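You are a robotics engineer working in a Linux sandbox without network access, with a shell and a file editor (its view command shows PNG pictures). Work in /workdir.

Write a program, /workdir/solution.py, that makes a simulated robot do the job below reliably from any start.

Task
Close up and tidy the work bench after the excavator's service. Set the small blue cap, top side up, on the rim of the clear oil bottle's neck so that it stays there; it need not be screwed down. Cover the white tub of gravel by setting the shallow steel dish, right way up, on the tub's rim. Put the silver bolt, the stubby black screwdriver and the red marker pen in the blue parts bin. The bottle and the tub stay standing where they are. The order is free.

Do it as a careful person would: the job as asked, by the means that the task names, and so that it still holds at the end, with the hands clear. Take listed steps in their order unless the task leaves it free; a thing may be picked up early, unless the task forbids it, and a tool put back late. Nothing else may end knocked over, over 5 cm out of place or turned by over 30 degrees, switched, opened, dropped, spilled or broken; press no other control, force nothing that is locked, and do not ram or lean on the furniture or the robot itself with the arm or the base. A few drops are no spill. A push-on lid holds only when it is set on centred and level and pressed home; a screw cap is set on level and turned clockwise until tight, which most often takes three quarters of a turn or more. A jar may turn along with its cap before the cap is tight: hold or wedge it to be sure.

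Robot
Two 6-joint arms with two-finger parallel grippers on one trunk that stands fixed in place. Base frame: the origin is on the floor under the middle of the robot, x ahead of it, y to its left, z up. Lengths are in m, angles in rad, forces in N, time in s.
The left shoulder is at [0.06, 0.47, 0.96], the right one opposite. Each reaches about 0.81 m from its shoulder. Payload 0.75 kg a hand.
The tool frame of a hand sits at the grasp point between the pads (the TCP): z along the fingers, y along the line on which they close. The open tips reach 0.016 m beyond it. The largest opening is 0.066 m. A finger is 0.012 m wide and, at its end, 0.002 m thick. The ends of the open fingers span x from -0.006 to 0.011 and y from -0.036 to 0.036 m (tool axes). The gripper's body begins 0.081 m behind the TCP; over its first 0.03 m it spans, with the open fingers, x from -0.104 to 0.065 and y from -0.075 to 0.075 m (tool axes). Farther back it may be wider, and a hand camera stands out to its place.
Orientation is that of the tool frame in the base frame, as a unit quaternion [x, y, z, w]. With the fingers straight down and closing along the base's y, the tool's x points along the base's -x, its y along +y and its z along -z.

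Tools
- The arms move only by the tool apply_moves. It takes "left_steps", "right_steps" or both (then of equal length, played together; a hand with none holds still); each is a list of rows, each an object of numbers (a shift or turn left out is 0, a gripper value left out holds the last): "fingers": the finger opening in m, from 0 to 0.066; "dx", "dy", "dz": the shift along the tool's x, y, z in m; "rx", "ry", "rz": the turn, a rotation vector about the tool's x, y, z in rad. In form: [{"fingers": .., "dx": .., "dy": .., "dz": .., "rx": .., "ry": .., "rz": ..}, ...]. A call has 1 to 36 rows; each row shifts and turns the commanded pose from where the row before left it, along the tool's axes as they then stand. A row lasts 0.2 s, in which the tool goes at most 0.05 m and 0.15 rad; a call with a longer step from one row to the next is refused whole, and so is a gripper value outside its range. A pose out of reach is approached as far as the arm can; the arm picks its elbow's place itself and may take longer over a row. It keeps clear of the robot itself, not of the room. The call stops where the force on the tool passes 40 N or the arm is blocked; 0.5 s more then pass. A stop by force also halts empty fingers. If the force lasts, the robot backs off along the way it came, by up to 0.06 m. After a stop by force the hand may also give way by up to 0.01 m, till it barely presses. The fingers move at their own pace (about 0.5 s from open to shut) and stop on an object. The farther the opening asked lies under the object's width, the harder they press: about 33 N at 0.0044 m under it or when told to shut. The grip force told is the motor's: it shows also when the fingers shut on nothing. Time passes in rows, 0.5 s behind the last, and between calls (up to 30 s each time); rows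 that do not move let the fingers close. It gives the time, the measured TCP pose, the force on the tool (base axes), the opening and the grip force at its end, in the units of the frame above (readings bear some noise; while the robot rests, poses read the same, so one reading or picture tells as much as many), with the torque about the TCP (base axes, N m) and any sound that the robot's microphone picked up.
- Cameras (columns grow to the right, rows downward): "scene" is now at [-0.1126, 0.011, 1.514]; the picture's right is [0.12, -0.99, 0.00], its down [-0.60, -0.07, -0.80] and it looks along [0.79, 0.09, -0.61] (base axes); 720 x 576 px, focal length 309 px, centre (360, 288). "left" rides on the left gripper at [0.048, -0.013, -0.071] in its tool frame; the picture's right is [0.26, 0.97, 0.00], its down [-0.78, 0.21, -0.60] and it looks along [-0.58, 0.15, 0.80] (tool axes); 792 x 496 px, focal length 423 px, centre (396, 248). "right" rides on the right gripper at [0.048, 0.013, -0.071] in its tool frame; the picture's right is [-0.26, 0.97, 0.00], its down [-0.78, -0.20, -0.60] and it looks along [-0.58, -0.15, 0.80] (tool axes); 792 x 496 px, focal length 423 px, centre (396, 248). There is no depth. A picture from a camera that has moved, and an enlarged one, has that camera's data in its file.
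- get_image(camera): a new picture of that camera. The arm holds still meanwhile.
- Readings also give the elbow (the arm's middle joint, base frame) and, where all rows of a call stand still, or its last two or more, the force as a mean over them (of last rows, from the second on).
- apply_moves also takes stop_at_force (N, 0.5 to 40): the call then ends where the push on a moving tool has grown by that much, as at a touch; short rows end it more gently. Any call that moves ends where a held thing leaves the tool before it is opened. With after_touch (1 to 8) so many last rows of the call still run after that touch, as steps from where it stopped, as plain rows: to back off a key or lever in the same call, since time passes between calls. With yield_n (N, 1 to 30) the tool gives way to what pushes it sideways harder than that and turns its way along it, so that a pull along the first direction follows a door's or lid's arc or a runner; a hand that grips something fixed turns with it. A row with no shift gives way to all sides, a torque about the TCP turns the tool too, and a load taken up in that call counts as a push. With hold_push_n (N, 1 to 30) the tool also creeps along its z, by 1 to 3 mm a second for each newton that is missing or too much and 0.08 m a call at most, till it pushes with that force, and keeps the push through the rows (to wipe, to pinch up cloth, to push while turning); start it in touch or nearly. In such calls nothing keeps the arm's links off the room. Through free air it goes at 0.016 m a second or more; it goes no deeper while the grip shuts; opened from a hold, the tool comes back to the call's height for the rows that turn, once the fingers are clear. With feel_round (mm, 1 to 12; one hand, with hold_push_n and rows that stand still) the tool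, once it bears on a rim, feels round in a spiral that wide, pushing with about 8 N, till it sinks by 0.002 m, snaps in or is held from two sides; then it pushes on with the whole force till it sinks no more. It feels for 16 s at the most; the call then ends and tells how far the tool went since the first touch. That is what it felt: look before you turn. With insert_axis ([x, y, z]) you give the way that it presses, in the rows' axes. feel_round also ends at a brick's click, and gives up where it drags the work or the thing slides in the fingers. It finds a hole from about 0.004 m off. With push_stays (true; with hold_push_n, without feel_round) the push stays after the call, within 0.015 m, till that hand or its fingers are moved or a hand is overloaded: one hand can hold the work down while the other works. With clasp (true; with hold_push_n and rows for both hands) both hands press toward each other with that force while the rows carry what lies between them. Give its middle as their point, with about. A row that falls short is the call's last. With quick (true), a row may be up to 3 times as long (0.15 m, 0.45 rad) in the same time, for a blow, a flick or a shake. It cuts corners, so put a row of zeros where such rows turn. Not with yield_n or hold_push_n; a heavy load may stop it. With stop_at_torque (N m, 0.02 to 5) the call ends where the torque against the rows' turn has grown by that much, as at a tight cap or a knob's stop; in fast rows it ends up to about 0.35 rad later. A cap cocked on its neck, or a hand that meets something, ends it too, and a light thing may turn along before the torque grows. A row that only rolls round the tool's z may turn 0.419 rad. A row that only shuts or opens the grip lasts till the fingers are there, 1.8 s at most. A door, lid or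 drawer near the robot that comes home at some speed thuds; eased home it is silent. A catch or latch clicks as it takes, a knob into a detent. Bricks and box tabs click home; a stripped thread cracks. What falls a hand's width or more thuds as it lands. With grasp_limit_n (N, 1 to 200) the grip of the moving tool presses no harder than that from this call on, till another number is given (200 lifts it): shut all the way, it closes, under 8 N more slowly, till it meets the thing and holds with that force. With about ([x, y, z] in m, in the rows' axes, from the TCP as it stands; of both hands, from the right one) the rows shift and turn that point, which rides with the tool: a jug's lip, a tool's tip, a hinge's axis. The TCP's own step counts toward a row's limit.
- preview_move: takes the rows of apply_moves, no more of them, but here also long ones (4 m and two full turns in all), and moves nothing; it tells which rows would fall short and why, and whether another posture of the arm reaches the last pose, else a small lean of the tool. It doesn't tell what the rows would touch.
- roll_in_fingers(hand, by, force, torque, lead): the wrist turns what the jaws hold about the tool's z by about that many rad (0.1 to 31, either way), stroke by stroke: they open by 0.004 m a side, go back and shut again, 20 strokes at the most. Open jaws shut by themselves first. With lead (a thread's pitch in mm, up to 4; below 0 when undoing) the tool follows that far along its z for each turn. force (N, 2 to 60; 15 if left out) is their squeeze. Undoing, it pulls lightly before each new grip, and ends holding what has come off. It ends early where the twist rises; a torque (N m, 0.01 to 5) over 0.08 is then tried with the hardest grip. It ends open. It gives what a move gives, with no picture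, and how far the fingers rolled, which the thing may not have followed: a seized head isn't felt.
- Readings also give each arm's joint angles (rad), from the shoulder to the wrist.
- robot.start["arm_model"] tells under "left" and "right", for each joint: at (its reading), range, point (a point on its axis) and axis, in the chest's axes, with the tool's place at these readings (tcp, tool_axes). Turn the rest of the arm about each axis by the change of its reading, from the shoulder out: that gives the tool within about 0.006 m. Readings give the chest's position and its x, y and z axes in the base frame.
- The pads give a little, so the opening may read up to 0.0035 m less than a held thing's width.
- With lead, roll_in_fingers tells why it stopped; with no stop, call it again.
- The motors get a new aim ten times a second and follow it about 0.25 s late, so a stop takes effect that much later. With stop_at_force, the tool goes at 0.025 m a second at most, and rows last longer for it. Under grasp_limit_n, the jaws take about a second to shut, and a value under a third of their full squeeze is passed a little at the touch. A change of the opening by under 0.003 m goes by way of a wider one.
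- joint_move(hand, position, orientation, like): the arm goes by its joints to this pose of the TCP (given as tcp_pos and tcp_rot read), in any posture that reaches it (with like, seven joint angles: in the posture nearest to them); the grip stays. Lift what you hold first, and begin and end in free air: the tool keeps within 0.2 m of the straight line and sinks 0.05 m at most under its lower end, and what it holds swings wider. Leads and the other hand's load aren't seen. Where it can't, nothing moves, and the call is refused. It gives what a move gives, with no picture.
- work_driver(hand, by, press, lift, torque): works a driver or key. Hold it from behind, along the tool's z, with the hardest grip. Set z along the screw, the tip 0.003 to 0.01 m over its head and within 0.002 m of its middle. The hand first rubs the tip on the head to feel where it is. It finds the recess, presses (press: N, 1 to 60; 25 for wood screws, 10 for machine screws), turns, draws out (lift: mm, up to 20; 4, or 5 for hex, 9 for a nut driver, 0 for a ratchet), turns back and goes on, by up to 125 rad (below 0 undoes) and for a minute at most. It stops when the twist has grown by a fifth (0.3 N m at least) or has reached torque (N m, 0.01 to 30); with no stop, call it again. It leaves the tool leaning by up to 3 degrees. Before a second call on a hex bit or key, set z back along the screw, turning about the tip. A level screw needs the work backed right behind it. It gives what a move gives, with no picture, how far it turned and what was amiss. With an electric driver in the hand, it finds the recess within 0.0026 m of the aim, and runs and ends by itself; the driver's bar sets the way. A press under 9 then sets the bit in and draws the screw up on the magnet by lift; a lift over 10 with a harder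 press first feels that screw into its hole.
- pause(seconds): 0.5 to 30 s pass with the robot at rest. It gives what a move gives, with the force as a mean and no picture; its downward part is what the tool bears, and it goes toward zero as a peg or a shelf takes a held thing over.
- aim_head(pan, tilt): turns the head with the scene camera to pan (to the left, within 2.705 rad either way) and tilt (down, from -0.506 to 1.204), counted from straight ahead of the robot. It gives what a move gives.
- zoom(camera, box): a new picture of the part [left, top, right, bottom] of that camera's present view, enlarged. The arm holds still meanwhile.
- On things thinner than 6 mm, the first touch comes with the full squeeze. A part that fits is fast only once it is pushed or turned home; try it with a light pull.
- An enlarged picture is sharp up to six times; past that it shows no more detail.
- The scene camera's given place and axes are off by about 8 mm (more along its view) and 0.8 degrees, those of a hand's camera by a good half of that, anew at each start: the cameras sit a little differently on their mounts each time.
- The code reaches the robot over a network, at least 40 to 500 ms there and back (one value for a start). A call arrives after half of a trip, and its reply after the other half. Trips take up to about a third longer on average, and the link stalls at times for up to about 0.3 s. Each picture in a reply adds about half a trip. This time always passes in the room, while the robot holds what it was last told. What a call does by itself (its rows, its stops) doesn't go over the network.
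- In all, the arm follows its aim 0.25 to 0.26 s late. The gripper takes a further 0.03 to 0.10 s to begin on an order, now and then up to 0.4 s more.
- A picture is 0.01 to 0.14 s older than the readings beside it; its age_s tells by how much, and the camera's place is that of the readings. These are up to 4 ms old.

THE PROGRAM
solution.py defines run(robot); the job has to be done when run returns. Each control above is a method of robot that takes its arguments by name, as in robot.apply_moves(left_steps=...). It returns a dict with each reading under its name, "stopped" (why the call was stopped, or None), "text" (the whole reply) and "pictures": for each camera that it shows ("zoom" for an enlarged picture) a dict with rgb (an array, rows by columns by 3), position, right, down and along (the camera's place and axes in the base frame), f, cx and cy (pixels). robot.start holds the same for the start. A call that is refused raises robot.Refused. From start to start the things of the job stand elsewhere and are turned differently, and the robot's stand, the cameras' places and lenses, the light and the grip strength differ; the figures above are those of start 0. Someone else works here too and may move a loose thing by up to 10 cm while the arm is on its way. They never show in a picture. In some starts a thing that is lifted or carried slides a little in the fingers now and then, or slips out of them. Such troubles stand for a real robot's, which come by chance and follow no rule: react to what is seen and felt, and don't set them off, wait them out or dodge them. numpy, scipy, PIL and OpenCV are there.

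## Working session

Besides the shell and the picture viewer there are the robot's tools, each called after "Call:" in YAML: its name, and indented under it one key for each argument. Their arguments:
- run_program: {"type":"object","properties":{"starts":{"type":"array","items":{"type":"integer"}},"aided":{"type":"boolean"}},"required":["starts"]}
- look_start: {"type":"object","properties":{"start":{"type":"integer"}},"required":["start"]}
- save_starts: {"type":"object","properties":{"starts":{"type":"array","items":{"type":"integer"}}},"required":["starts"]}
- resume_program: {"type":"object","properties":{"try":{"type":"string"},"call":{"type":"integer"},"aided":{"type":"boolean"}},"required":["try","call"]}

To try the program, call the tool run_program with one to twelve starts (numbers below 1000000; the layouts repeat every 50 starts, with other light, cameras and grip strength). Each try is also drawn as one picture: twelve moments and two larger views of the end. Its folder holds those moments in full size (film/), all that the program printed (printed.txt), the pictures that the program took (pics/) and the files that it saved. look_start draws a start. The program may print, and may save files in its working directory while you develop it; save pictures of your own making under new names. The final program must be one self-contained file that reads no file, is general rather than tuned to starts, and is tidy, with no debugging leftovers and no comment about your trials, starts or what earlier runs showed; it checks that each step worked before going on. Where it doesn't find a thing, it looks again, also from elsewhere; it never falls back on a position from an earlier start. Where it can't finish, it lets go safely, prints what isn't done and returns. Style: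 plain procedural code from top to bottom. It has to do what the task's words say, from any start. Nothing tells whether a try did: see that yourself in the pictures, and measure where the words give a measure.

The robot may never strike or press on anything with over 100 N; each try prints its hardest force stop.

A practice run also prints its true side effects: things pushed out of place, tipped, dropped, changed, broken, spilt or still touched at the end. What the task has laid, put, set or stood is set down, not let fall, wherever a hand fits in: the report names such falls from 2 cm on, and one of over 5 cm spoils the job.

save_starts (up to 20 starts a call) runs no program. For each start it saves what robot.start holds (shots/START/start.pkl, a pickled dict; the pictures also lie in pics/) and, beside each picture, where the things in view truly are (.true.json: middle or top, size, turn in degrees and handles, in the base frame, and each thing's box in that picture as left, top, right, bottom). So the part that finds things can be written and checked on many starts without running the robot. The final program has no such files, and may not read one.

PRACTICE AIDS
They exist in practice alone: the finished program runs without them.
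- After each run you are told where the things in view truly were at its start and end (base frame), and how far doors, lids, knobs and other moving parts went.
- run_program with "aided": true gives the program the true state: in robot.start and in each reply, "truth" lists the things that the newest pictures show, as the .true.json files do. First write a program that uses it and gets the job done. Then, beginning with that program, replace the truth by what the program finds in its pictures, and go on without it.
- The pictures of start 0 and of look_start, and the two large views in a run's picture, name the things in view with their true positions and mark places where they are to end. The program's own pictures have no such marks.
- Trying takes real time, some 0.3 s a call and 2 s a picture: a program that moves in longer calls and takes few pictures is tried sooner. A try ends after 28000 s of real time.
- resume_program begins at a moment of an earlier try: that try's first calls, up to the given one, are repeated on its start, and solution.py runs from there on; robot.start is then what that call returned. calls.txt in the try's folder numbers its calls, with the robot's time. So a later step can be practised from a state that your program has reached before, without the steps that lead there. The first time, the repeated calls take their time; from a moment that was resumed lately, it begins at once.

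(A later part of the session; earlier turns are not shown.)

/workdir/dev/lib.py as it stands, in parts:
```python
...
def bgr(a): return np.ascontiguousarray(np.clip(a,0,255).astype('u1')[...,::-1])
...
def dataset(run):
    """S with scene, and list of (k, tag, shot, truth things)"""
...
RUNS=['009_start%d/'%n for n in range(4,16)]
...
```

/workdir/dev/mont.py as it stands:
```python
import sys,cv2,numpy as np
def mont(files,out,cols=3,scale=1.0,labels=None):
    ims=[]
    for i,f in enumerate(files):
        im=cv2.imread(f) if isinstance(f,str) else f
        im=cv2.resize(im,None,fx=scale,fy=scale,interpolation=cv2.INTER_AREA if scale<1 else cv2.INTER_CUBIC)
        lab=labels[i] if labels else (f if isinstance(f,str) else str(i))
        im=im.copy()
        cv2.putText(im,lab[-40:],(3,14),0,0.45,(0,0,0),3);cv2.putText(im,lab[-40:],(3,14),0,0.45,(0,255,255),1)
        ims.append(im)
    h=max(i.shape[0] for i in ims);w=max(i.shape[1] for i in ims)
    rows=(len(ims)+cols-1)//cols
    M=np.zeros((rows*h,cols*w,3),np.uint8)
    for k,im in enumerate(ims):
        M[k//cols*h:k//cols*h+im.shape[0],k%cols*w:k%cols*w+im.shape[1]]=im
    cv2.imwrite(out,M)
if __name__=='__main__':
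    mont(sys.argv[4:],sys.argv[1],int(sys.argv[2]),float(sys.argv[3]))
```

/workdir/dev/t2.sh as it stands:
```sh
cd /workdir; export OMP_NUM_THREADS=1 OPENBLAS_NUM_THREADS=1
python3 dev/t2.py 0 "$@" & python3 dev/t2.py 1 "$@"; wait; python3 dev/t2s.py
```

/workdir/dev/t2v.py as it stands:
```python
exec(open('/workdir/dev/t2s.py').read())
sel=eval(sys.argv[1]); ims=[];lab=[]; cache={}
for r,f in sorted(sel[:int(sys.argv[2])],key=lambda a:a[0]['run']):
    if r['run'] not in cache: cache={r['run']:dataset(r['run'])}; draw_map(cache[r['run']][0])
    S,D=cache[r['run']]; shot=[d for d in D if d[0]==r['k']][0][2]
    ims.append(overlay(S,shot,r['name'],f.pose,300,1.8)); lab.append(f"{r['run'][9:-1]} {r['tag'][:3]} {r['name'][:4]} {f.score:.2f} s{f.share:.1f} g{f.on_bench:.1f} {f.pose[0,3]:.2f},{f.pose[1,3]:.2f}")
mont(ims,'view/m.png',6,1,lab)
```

View /workdir/view/m.png

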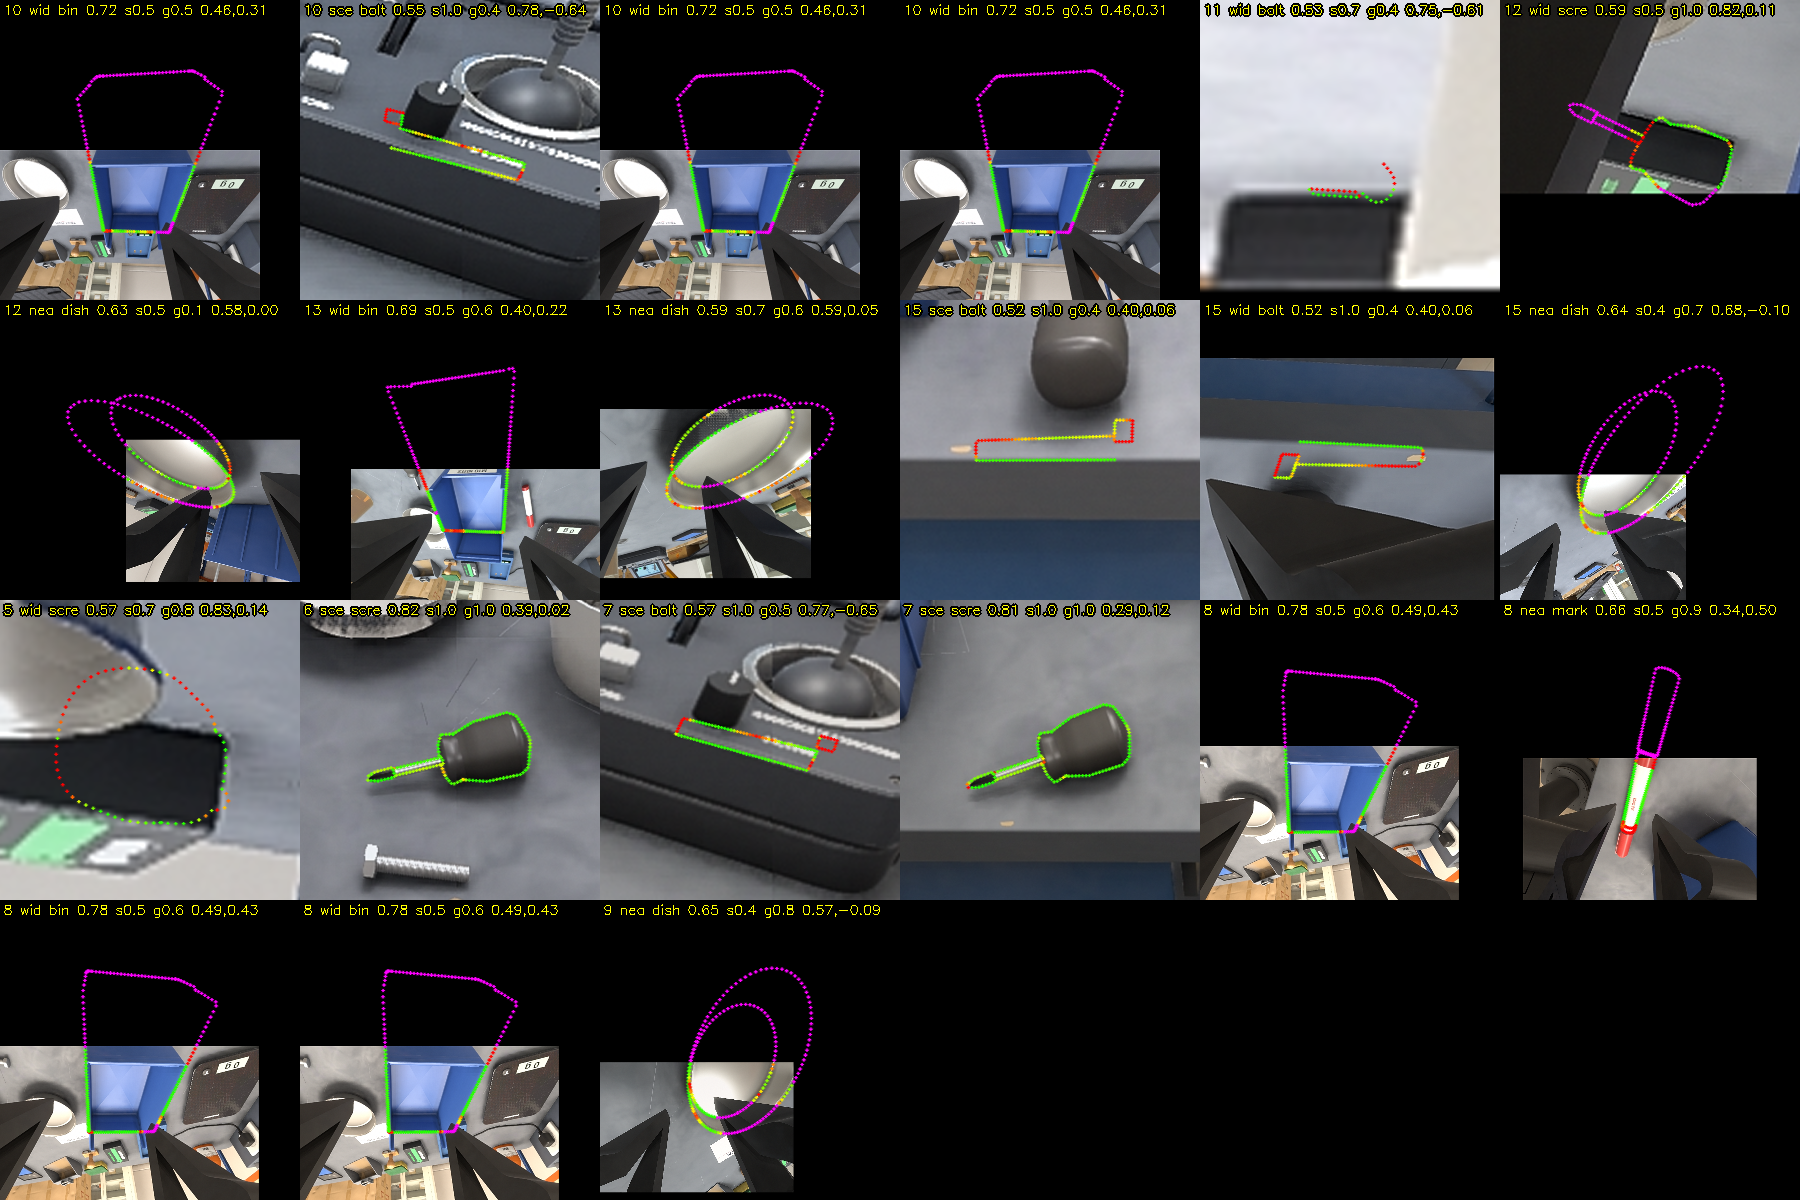

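```bash
cd /workdir; time bash dev/t2.sh 'cal' cap,marker,bolt > /tmp/a.txt; cat /tmp/a.txt; cat > /tmp/q.py <<'E'
exec(open('/workdir/dev/t2s.py').read())
for name in ('cap','marker','bolt'):
    for run in RUNS:
        Q=[r for r in R if r['name']==name and r['run']==run]
        print(name,run,' '.join((('%.2f/%.1f'%(r['best'].score,r['best'].share))+('' if r['best'].ok else '!!')) if r['best'] else '   -    ' for r in Q))
E
python3 /tmp/q.py x
```

```text
cap         cal   n 25/120 missed 0 wrong 4 local [0.65 0.69 0.69] ground [0.82 0.85] false [0.61 0.61 0.72] err [1.2 2.5 0. ] 0.6s
marker      cal   n 23/120 missed 0 wrong 1 local [0.76 0.78 0.78] ground [0.84 0.89] false [0.54 0.56 0.56] err [4.2 3.4 0.8] 1.1s
bolt        cal   n 30/120 missed 1 wrong 14 local [0.68 0.7  0.7 ] ground [0.95 0.97] false [0.68 0.69 0.77] err [3.4 4.4 2.4] 0.9s
cap 009_start4/    -     0.74/0.6!!    -        -        -     0.77/1.0 0.77/1.0    -        -     0.74/1.0
cap 009_start5/    -        -        -        -        -     0.71/1.0    -        -        -     0.70/1.0
cap 009_start6/    -        -        -        -        -     0.79/1.0    -        -        -     0.74/1.0
cap 009_start7/    -        -        -        -        -     0.74/1.0    -        -        -     0.69/0.8
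cap 009_start8/ 0.61/0.7!!    -        -        -        -        -     0.76/0.6    -        -     0.82/1.0
cap 009_start9/    -        -        -        -        -     0.79/0.7    -        -        -     0.76/1.0
cap 009_start10/    -        -        -        -        -     0.80/1.0    -        -        -     0.75/0.8
cap 009_start11/ 0.72/0.6!! 0.63/0.9    -        -        -     0.71/1.0    -        -        -     0.69/1.0
cap 009_start12/    -        -        -        -        -     0.77/1.0    -        -        -        -    
cap 009_start13/ 0.61/1.0!!    -        -        -        -     0.75/1.0    -        -        -     0.69/1.0
cap 009_start14/    -     0.68/1.0    -        -        -        -     0.70/1.0    -        -     0.73/1.0
cap 009_start15/    -     0.82/0.6    -        -        -     0.76/1.0    -        -        -     0.72/1.0
marker 009_start4/ 0.80/1.0    -        -        -        -        -        -        -        -        -    
marker 009_start5/ 0.84/1.0 0.85/1.0    -     0.81/0.7 0.81/1.0    -        -        -        -        -    
marker 009_start6/ 0.86/1.0    -        -        -        -        -        -        -        -        -    
marker 009_start7/ 0.84/1.0    -        -        -        -        -        -        -        -        -    
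marker 009_start8/ 0.86/1.0    -        -        -     0.83/0.9    -        -        -        -        -    
marker 009_start9/ 0.85/1.0    -        -     0.86/0.6 0.86/0.8    -        -        -        -        -    
marker 009_start10/ 0.89/0.6    -        -        -        -        -        -        -        -        -    
marker 009_start11/ 0.78/1.0 0.76/0.6!!    -     0.85/1.0 0.85/1.0    -     0.74/0.7    -        -        -    
marker 009_start12/ 0.86/1.0    -        -        -     0.88/0.5    -        -        -        -        -    
marker 009_start13/ 0.83/1.0 0.86/0.9    -        -     0.83/0.8    -        -        -        -        -    
marker 009_start14/ 0.84/1.0    -        -        -        -        -        -        -        -        -    
marker 009_start15/ 0.78/1.0    -        -        -     0.79/0.9    -        -        -        -        -    
bolt 009_start4/    -        -        -     0.74/1.0 0.60/1.0!!    -     0.79/1.0    -     0.83/0.6    -    
bolt 009_start5/    -        -        -     0.83/1.0    -        -     0.73/1.0    -     0.80/1.0    -    
bolt 009_start6/    -        -        -        -        -        -        -        -     0.81/0.6    -    
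bolt 009_start7/    -        -        -     0.72/0.7 0.57/1.0!! 0.61/1.0!!    -        -     0.73/1.0 0.61/1.0!!
bolt 009_start8/ 0.82/0.7    -        -     0.82/1.0    -        -        -        -     0.67/0.9!!    -    
bolt 009_start9/ 0.61/1.0!! 0.70/1.0    -     0.63/1.0    -     0.73/0.9 0.69/1.0!!    -     0.71/1.0    -    
bolt 009_start10/ 0.63/1.0!! 0.76/0.7    -     0.74/1.0 0.67/1.0!!    -        -        -     0.71/0.9 0.63/1.0!!
bolt 009_start11/    -        -        -     0.73/1.0    -        -     0.73/0.9    -     0.76/1.0    -    
bolt 009_start12/    -     0.66/1.0    -     0.70/1.0    -        -     0.68/1.0!!    -     0.79/1.0    -    
bolt 009_start13/ 0.64/1.0!!    -        -     0.73/1.0 0.66/1.0!!    -        -        -     0.78/1.0    -    
bolt 009_start14/    -     0.70/1.0    -     0.72/1.0    -        -        -        -     0.81/0.5    -    
bolt 009_start15/    -        -        -     0.66/0.8    -        -     0.77/0.6!!    -     0.80/0.8    -    
real	2m47.819s
user	5m18.380s
sys	0m12.402s
```

```bash
cd /workdir; python3 dev/t2v.py "[(r,r['best']) for r in R if r['best'] and not r['best'].ok]" 18
```

```text
(no output)
```

View /workdir/view/m.png

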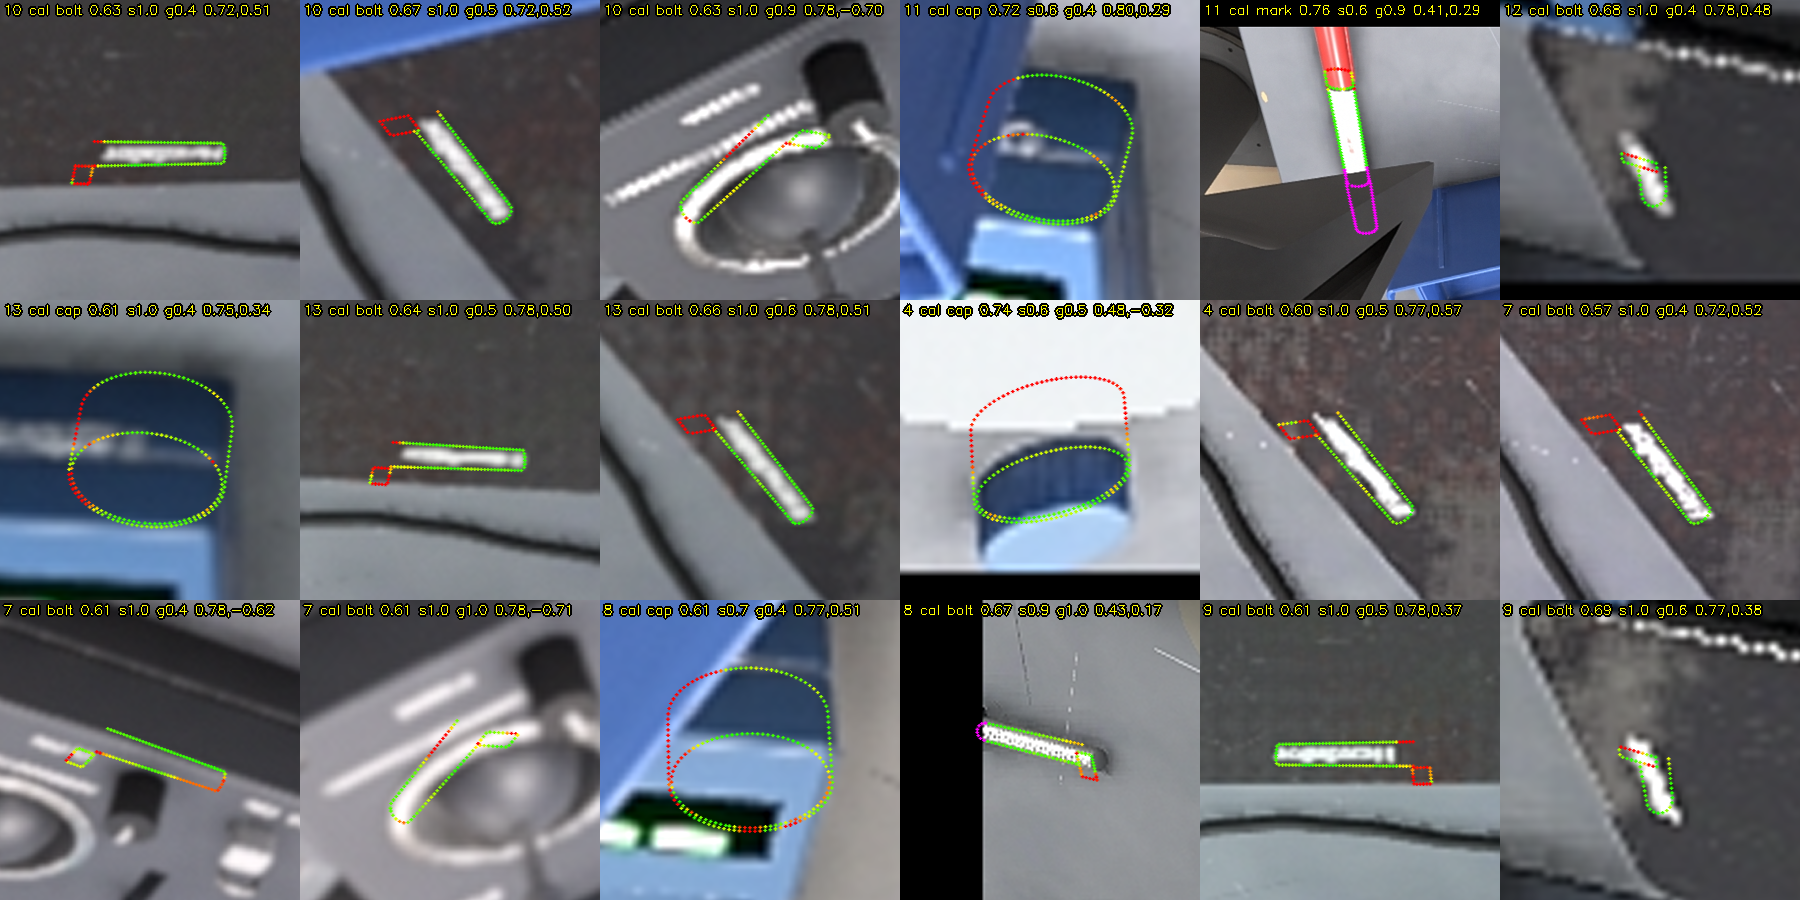

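```bash
cd /workdir; cat > dev/t4.py <<'E'
exec(open('/workdir/dev/lib.py').read())
S,D=dataset('007')
ks=[d for d in D if re.match('(lifted|over|hover bo|hover bin|hover tub|down|wide (bo|bin|tub)|left)',d[1]) and 'bolt' not in d[1][:9]]
print([(d[0],d[1]) for d in ks])
sel=[d for d in ks if not d[1].startswith('down')][:24]
mont([bgr(d[2].rgb) for d in sel],'view/m.png',4,0.58,[f'{d[0]} {d[1]}' for d in sel])
E
python3 dev/t4.py; cat dev/e6.py
```

```text
[(47, 'lifted cap'), (136, 'wide bottle'), (138, 'over bottle'), (142, 'hover bottle'), (144, 'down bottle'), (146, 'down bottle'), (148, 'down bottle'), (152, 'left bottle'), (170, 'lifted marker'), (173, 'wide bin'), (176, 'over bin'), (185, 'hover bin'), (187, 'down bin'), (191, 'left bin'), (212, 'lifted screwdriver'), (215, 'wide bin'), (218, 'over bin'), (221, 'hover bin'), (223, 'down bin'), (227, 'left bin'), (237, 'hover bolt'), (243, 'lifted bolt'), (246, 'wide bin'), (249, 'over bin'), (254, 'hover bin'), (256, 'down bin'), (260, 'left bin'), (280, 'lifted dish'), (284, 'wide tub'), (286, 'over tub'), (293, 'hover tub'), (295, 'down tub'), (297, 'down tub'), (299, 'down tub'), (301, 'down tub'), (305, 'left tub')]
def run(robot):
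    robot=Logged(robot)
    S=SimpleNamespace(robot=robot,reply=robot.start,calibration=pickle.load(open('/workdir/runs/007_start3/cal.pkl','rb')),lag={h:np.zeros(6) for h in HANDS},ties=[],fingertips=[],things={})
    h='right'
    try:
        S.reply=robot.pause(seconds=0.5); hand_shot(S,h)
        T=true_tool(S,h); c=np.array(truth(S,'cap')['centre']); print(c,T)
        base=shifted(T,np.array([0.532,-0.300,1.096])-c); point=(np.linalg.inv(T)@np.r_[c,1])[:3]
        for off in [(0,0),(-1,0),(-2,0),(-3,0),(1,0),(2,0),(0,-1),(0,-2),(0,-3),(0,1),(0,2),(-1,-1)]:
            tool=shifted(base,np.r_[off,0]*0.001); q=joints_for(h,tool)
            follow(S,h,[at_height(h,true_joints(S,h),tool[2,3]+0.025)],0.3)
            e=hover(S,h,q,0.008,point); take_aim(S,h,tool,point,0.0004)
            hand_shot(S,h); S.robot.log[-1][1]['tag']='hover %s'%(off,)
            out=[]
            for dz in (0,-0.005,-0.01,-0.016):
                lower(S,h,tool[2,3]+dz); t=truth(S,'cap')
                out.append((list(np.round((carry(true_tool(S,h),point[None])[0]-[0.532,-0.3,1.096])*1000,1).tolist()),t['centre'],t['tilt']))
                if dz in (0,-0.016): hand_shot(S,h); S.robot.log[-1][1]['tag']='down %s'%(off,)
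            print(off,truth(S,'bottle')['centre'],truth(S,'bottle')['tilt']); 
            for o in out: print('    ',o)
    finally: robot.save()
```

View /workdir/view/m.png

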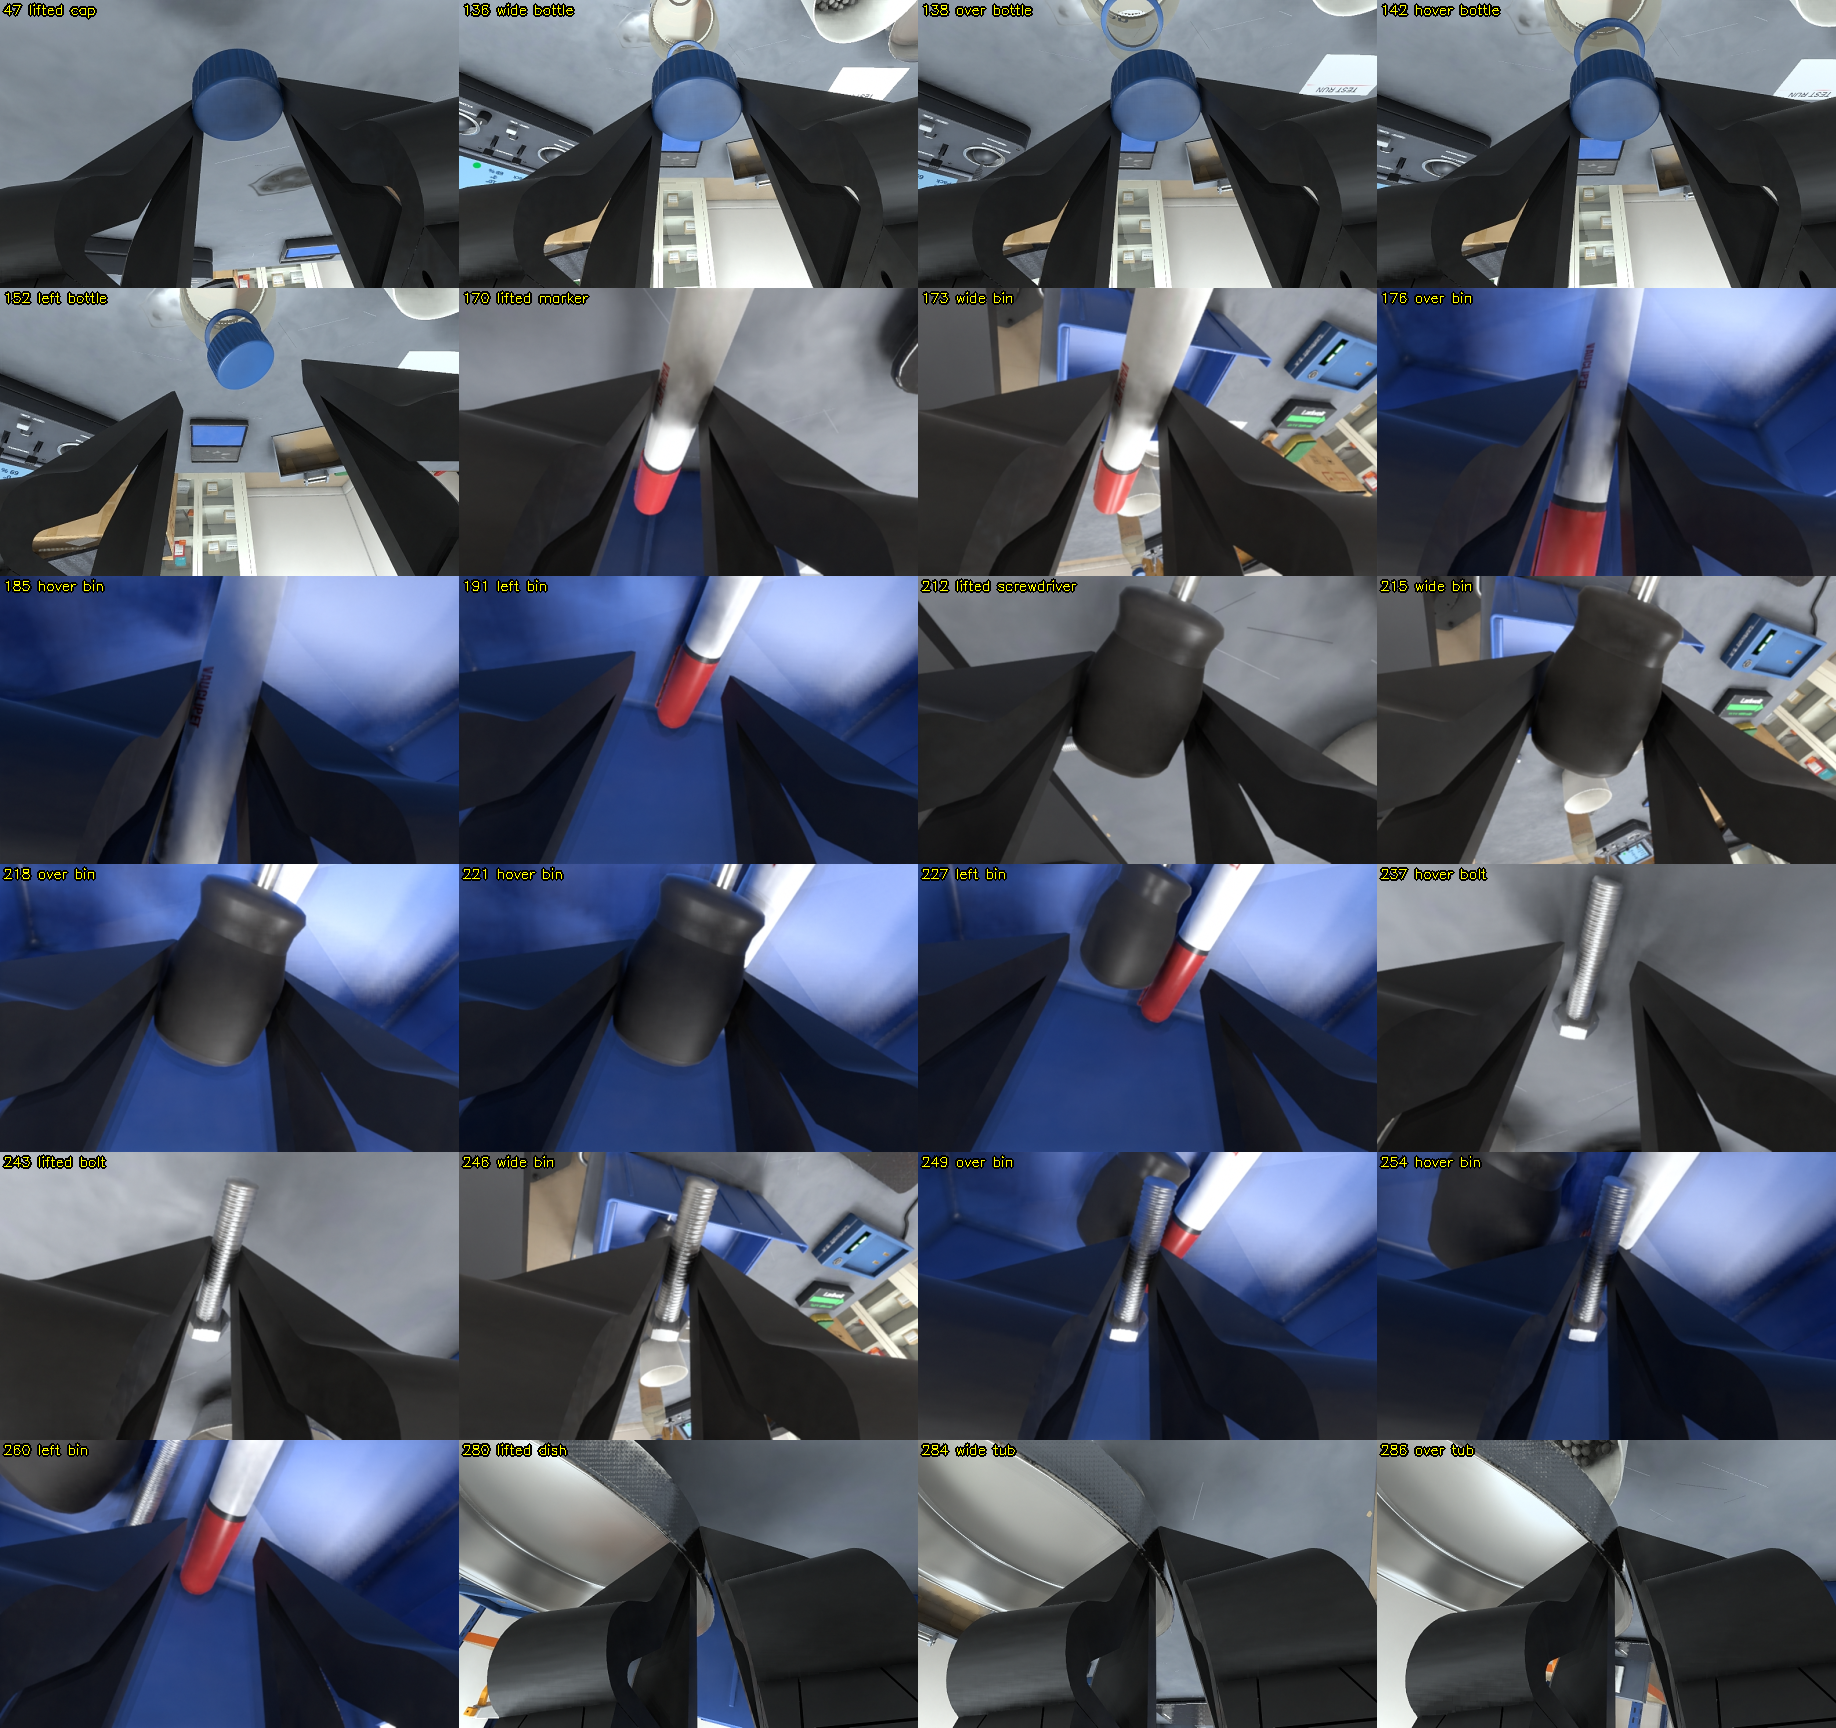

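```bash
cd /workdir && ls . parts dev runs 2>/dev/null | head -120 && wc -l parts/* && cat parts/p0_head.py parts/p1_arm.py
```

```text
.:
__pycache__
dev
parts
pics
runs
shots
solution.py
start0
view

dev:
base.py
build.sh
cache.py
dbg.py
e2.py
e3.py
e4.py
e5.py
e6.py
e7.py
kin.py
lib.py
mont.py
plan_all.py
reg.py
shapefit.py
t1.py
t2.py
t2.sh
t2s.py
t2v.py
t3.py
t4.py
tags.py
truth.py
v1.py
v2.py
v3.py
v4.py

parts:
p0_head.py
p1_arm.py
p2_cam.py
p3_shape.py
p4_find.py
p5_plan.py

runs:
003_start0
004_start0
005_start1
006_start2
007_start3
008_start3
009_start10
009_start11
009_start12
009_start13
009_start14
009_start15
009_start4
009_start5
009_start6
009_start7
009_start8
009_start9
   19 parts/p0_head.py
  255 parts/p1_arm.py
  267 parts/p2_cam.py
   82 parts/p3_shape.py
  230 parts/p4_find.py
  278 parts/p5_plan.py
 1131 total
"""Close up and tidy the work bench: cap on the bottle, dish on the tub, small parts in the bin."""
import itertools
from types import SimpleNamespace

import cv2
import numpy as np
from scipy.ndimage import gaussian_filter1d
from scipy.optimize import least_squares
from scipy.spatial.transform import Rotation

HANDS = ("left", "right")
BENCH_Z = 0.9
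UP = np.array([0.0, 0.0, 1.0])


class Trouble(Exception):
    """A step that did not work and has to be tried anew."""


# ---------------------------------------------------------------- geometry

def turn(axis, angle):
    """Rotation matrices about the x, y or z axis (0, 1 or 2)."""
    c, s = np.cos(angle), np.sin(angle)
    i, j = (axis + 1) % 3, (axis + 2) % 3
    m = np.zeros(np.shape(c) + (3, 3))
    m[..., axis, axis] = 1
    m[..., i, i], m[..., i, j], m[..., j, i], m[..., j, j] = c, -s, s, c
    return m


def rotation(vector):
    return Rotation.from_rotvec(vector).as_matrix()


def rotation_vector(matrix):
    return Rotation.from_matrix(matrix).as_rotvec()


def frame(position, axes):
    """Poses as 4 x 4 matrices."""
    position, axes = np.asarray(position, float), np.asarray(axes, float)
    pose = np.zeros(np.broadcast_shapes(position.shape[:-1], axes.shape[:-2]) + (4, 4))
    pose[..., :3, :3], pose[..., :3, 3], pose[..., 3, 3] = axes, position, 1
    return pose


def shifted(pose, offset):
    return frame(pose[..., :3, 3] + offset, pose[..., :3, :3])


def carry(pose, points):
    """Points given in a pose's axes, in the base frame."""
    return points @ np.swapaxes(pose[..., :3, :3], -1, -2) + pose[..., None, :3, 3]


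def length(vectors):
    return np.linalg.norm(vectors, axis=-1)


def unit(vectors):
    return vectors / np.maximum(length(vectors), 1e-9)[..., None]


def heading(angle):
    return np.stack([np.cos(angle), np.sin(angle), np.zeros(np.shape(angle))], -1)


def grid(*values):
    """All combinations of the values, one flat array for each argument."""
    return [a.ravel() for a in np.meshgrid(*values, indexing="ij")]


# ---------------------------------------------------------------- the arms

SHOULDER = {"left": np.array([0.06, 0.47, 0.96]), "right": np.array([0.06, -0.47, 0.96])}
JOINT_SIGN = {"left": np.array([-1, 1, 1, -1, 1, -1]), "right": np.ones(6)}
UPPER_ARM, FOREARM, WRIST = np.array([0.06, 0.0, 0.3]), 0.3, 0.2
JOINT_LOW = np.array([-1.5, -1.2, 0.42, -1.9, 0.25, -2.95])
JOINT_HIGH = np.array([1.5, 1.12, 2.5, 1.9, 2.15, 2.95])
OPEN = 0.066


def link_frames(hand, q):
    """Poses of upper arm, forearm, wrist housing and tool."""
    q = np.asarray(q)
    upper = turn(2, q[..., 0]) @ turn(1, q[..., 1])
    elbow = SHOULDER[hand] + upper @ UPPER_ARM
    fore = upper @ turn(1, q[..., 2] - np.pi / 2)
    wrist = elbow + fore[..., 0] * FOREARM
    housing = fore @ turn(0, q[..., 3])
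    tool = housing @ turn(1, q[..., 4]) @ turn(0, q[..., 5]) @ turn(1, np.pi / 2)
    return (frame(SHOULDER[hand], upper), frame(elbow, fore), frame(wrist, housing),
            frame(wrist + tool[..., 2] * WRIST, tool))


def tool_at(hand, q):
    return link_frames(hand, q)[3]


def solve_joints(hand, pose):
    """Joint angles for tool poses, elbow up."""
    axes = pose[..., :3, :3]
    wrist = pose[..., :3, 3] - axes[..., 2] * WRIST - SHOULDER[hand]
    upper, bend = length(UPPER_ARM), np.arctan2(UPPER_ARM[0], UPPER_ARM[2])
    cosine = (length(wrist) ** 2 - upper ** 2 - FOREARM ** 2) / (2 * upper * FOREARM)
    elbow = np.arccos(np.clip(cosine, -1, 1))
    rise = (np.arctan2(wrist[..., 2], length(wrist[..., :2]))
            + np.arctan2(FOREARM * np.sin(elbow), upper + FOREARM * np.cos(elbow)))
    waist = np.arctan2(wrist[..., 1], wrist[..., 0])
    fore = turn(2, waist) @ turn(1, elbow - rise)
    m = np.swapaxes(fore, -1, -2) @ axes @ turn(1, -np.pi / 2)
    return np.stack([waist, np.pi / 2 - bend - rise, elbow + bend,
                     np.arctan2(m[..., 1, 0], -m[..., 2, 0]),
                     np.arccos(np.clip(m[..., 0, 0], -1, 1)),
                     np.arctan2(m[..., 0, 1], m[..., 0, 2])], -1)


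def joints_for(hand, pose):
    """Joint angles for tool poses; NaN where the arm does not get there."""
    q = solve_joints(hand, pose)
    return np.where(((q > JOINT_LOW) & (q < JOINT_HIGH)).all(-1)[..., None], q, np.nan)


def bearing(hand, point):
    """Direction of a point as seen from the shoulder."""
    away = np.asarray(point)[..., :2] - SHOULDER[hand][:2]
    return np.arctan2(away[..., 1], away[..., 0])


def pointing(direction, lean, roll):
    """Tool axes: fingers down, leaning out toward a direction, rolled about themselves."""
    return turn(2, direction) @ turn(1, np.pi - lean) @ turn(2, roll)


def arm_errors(hand, calibration):
    """How an arm's foot is displaced, and how far its joints lie from their readings."""
    numbers = calibration[ARM_PART[hand]]
    tilt = rotation(numbers[15:18])
    return frame(SHOULDER[hand] + numbers[12:15] - tilt @ SHOULDER[hand], tilt), numbers[:6]


def tool_for_reading(hand, reading, calibration):
    foot, offsets = arm_errors(hand, calibration)
    return foot @ tool_at(hand, reading + offsets)


def reading_for(S, hand, q):
    foot, offsets = arm_errors(hand, S.calibration)
    return solve_joints(hand, np.linalg.inv(foot) @ tool_at(hand, q)) - offsets


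def read_joints(S, hand):
    return np.delete(S.reply[hand + "_joint angles"], 2) * JOINT_SIGN[hand]


def true_tool(S, hand):
    return tool_for_reading(hand, read_joints(S, hand), S.calibration)


def true_joints(S, hand):
    """The posture in which a faultless arm would hold its tool as this one does."""
    return solve_joints(hand, true_tool(S, hand))


def finger_gap(S, hand):
    return S.reply[hand + "_finger_gap"]


def trailing(hand, q):
    """Reading minus aim of each joint after a move up and after a move down its scale."""
    reach = [(pose[:3, 3] - SHOULDER[hand]) @ heading(q[0]) for pose in link_frames(hand, q)]
    shoulder = max(np.dot(reach, [0, 0.047, 0.052, 0.026]), 0.009)
    return (-np.array([0.003, 0.002, 0.010, 0.003, 0.003, 0.003]),
            np.array([0.003, shoulder, 0.008, 0.003, 0.007, 0.003]))


def tool_rows(hand, aims, pace):
    """Rows of apply_moves that take the tool through these joint angles."""
    aims = np.array(aims)
    poses = tool_at(hand, aims)
    steps = np.linalg.inv(poses[:-1]) @ poses[1:]
    effort = np.maximum(length(steps[:, :3, 3]) / 0.044, length(rotation_vector(steps[:, :3, :3])) / 0.13)
    effort = np.r_[0, np.cumsum(effort / pace + 1e-6)]
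    marks = np.linspace(0, effort[-1], int(effort[-1]) + 2)
    poses = tool_at(hand, np.stack([np.interp(marks, effort, joint) for joint in aims.T], -1))
    steps = np.linalg.inv(poses[:-1]) @ poses[1:]
    rows = np.c_[steps[:, :3, 3], rotation_vector(steps[:, :3, :3])]
    return [dict(zip(("dx", "dy", "dz", "rx", "ry", "rz"), map(float, row))) for row in rows]


def send(S, hand, rows, **options):
    for first in range(0, len(rows), 36):
        S.reply = S.robot.apply_moves(**{hand + "_steps": rows[first:first + 36]}, **options)
        if S.reply["stopped"]:
            break
    return S.reply["stopped"]


def follow(S, hand, waypoints, pace=1.0, **options):
    """Move through true joint angles, aiming ahead by what each joint will trail."""
    here, lag = read_joints(S, hand), S.lag[hand].copy()
    aims = [here - lag]
    for q in waypoints:
        q = reading_for(S, hand, q)
        lag = np.where(np.abs(q - here) < 0.002, lag, np.where(q > here, *trailing(hand, q)))
        parts = int(np.abs(q - here).max() / 0.05) + 1
        for share in np.linspace(0, 1, parts + 1)[1:]:
            aims.append(here + share * (q - here) - lag)
        here = q
    stopped = send(S, hand, tool_rows(hand, aims, pace) + [{"dx": 0.0}], **options)
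    here = read_joints(S, hand)
    S.lag[hand] = np.clip(here - aims[-1], *trailing(hand, here))
    if stopped:
        S.lag[hand] = np.mean(trailing(hand, here), 0)
    return stopped


def miss(S, hand, q):
    """Distance of the fingertips and the gripper's body from where these joints put them."""
    points = np.array([[0, 0, 0.01], [0.03, 0, 0], [0, 0.03, -0.03]])
    return length(carry(true_tool(S, hand), points) - carry(tool_at(hand, q), points)).max()


def raised(q, angle):
    """Postures with the shoulder lifted."""
    return q - np.multiply.outer(angle, [0, 1, 0, 0, 0, 0])


def at_height(hand, q, height):
    """Postures whose shoulder is turned till the tool stands at a height."""
    for _ in range(3):
        tool = tool_at(hand, q)[..., :3, 3]
        q = raised(q, (height - tool[..., 2]) / length(tool[..., :2] - SHOULDER[hand][:2]))
    return q


def take_aim(S, hand, target, point, tolerance=0.0008):
    """Turn the light wrist till lowering the shoulder alone will bring a point of the tool to its place."""
    def error(q):
        return (carry(tool_at(hand, at_height(hand, q, target[2, 3])), point[None]) - carry(target, point[None]))[..., 0, :2]

    for _ in range(5):
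        q = true_joints(S, hand)
        if length(error(q)) < tolerance:
            break
        slopes = (error(q + 0.001 * np.eye(6)[3:5]) - error(q)) / 0.001
        q[3:5] -= np.linalg.solve(slopes @ slopes.T + 0.03 ** 2 * np.eye(2), slopes @ error(q))
        follow(S, hand, [q], pace=0.5)
    return length(error(true_joints(S, hand)))


def hover(S, hand, q, height, point, pace=0.4):
    """Come to rest a little above a posture, on the way down to it."""
    target = tool_at(hand, q)
    above = at_height(hand, q, target[2, 3] + height)
    for _ in range(3):
        follow(S, hand, [above], pace)
        if miss(S, hand, above) < 0.006:
            break
    return take_aim(S, hand, target, point)


def lower(S, hand, height):
    """Lower the tool by the shoulder alone; gives how far it stays above that height."""
    follow(S, hand, [at_height(hand, true_joints(S, hand), height)], pace=0.1)
    return true_tool(S, hand)[2, 3] - height


def set_fingers(S, hand, opening, **options):
    send(S, hand, [{"fingers": float(opening)}] + [{"dx": 0.0}] * 2, **options)
    return finger_gap(S, hand)
```

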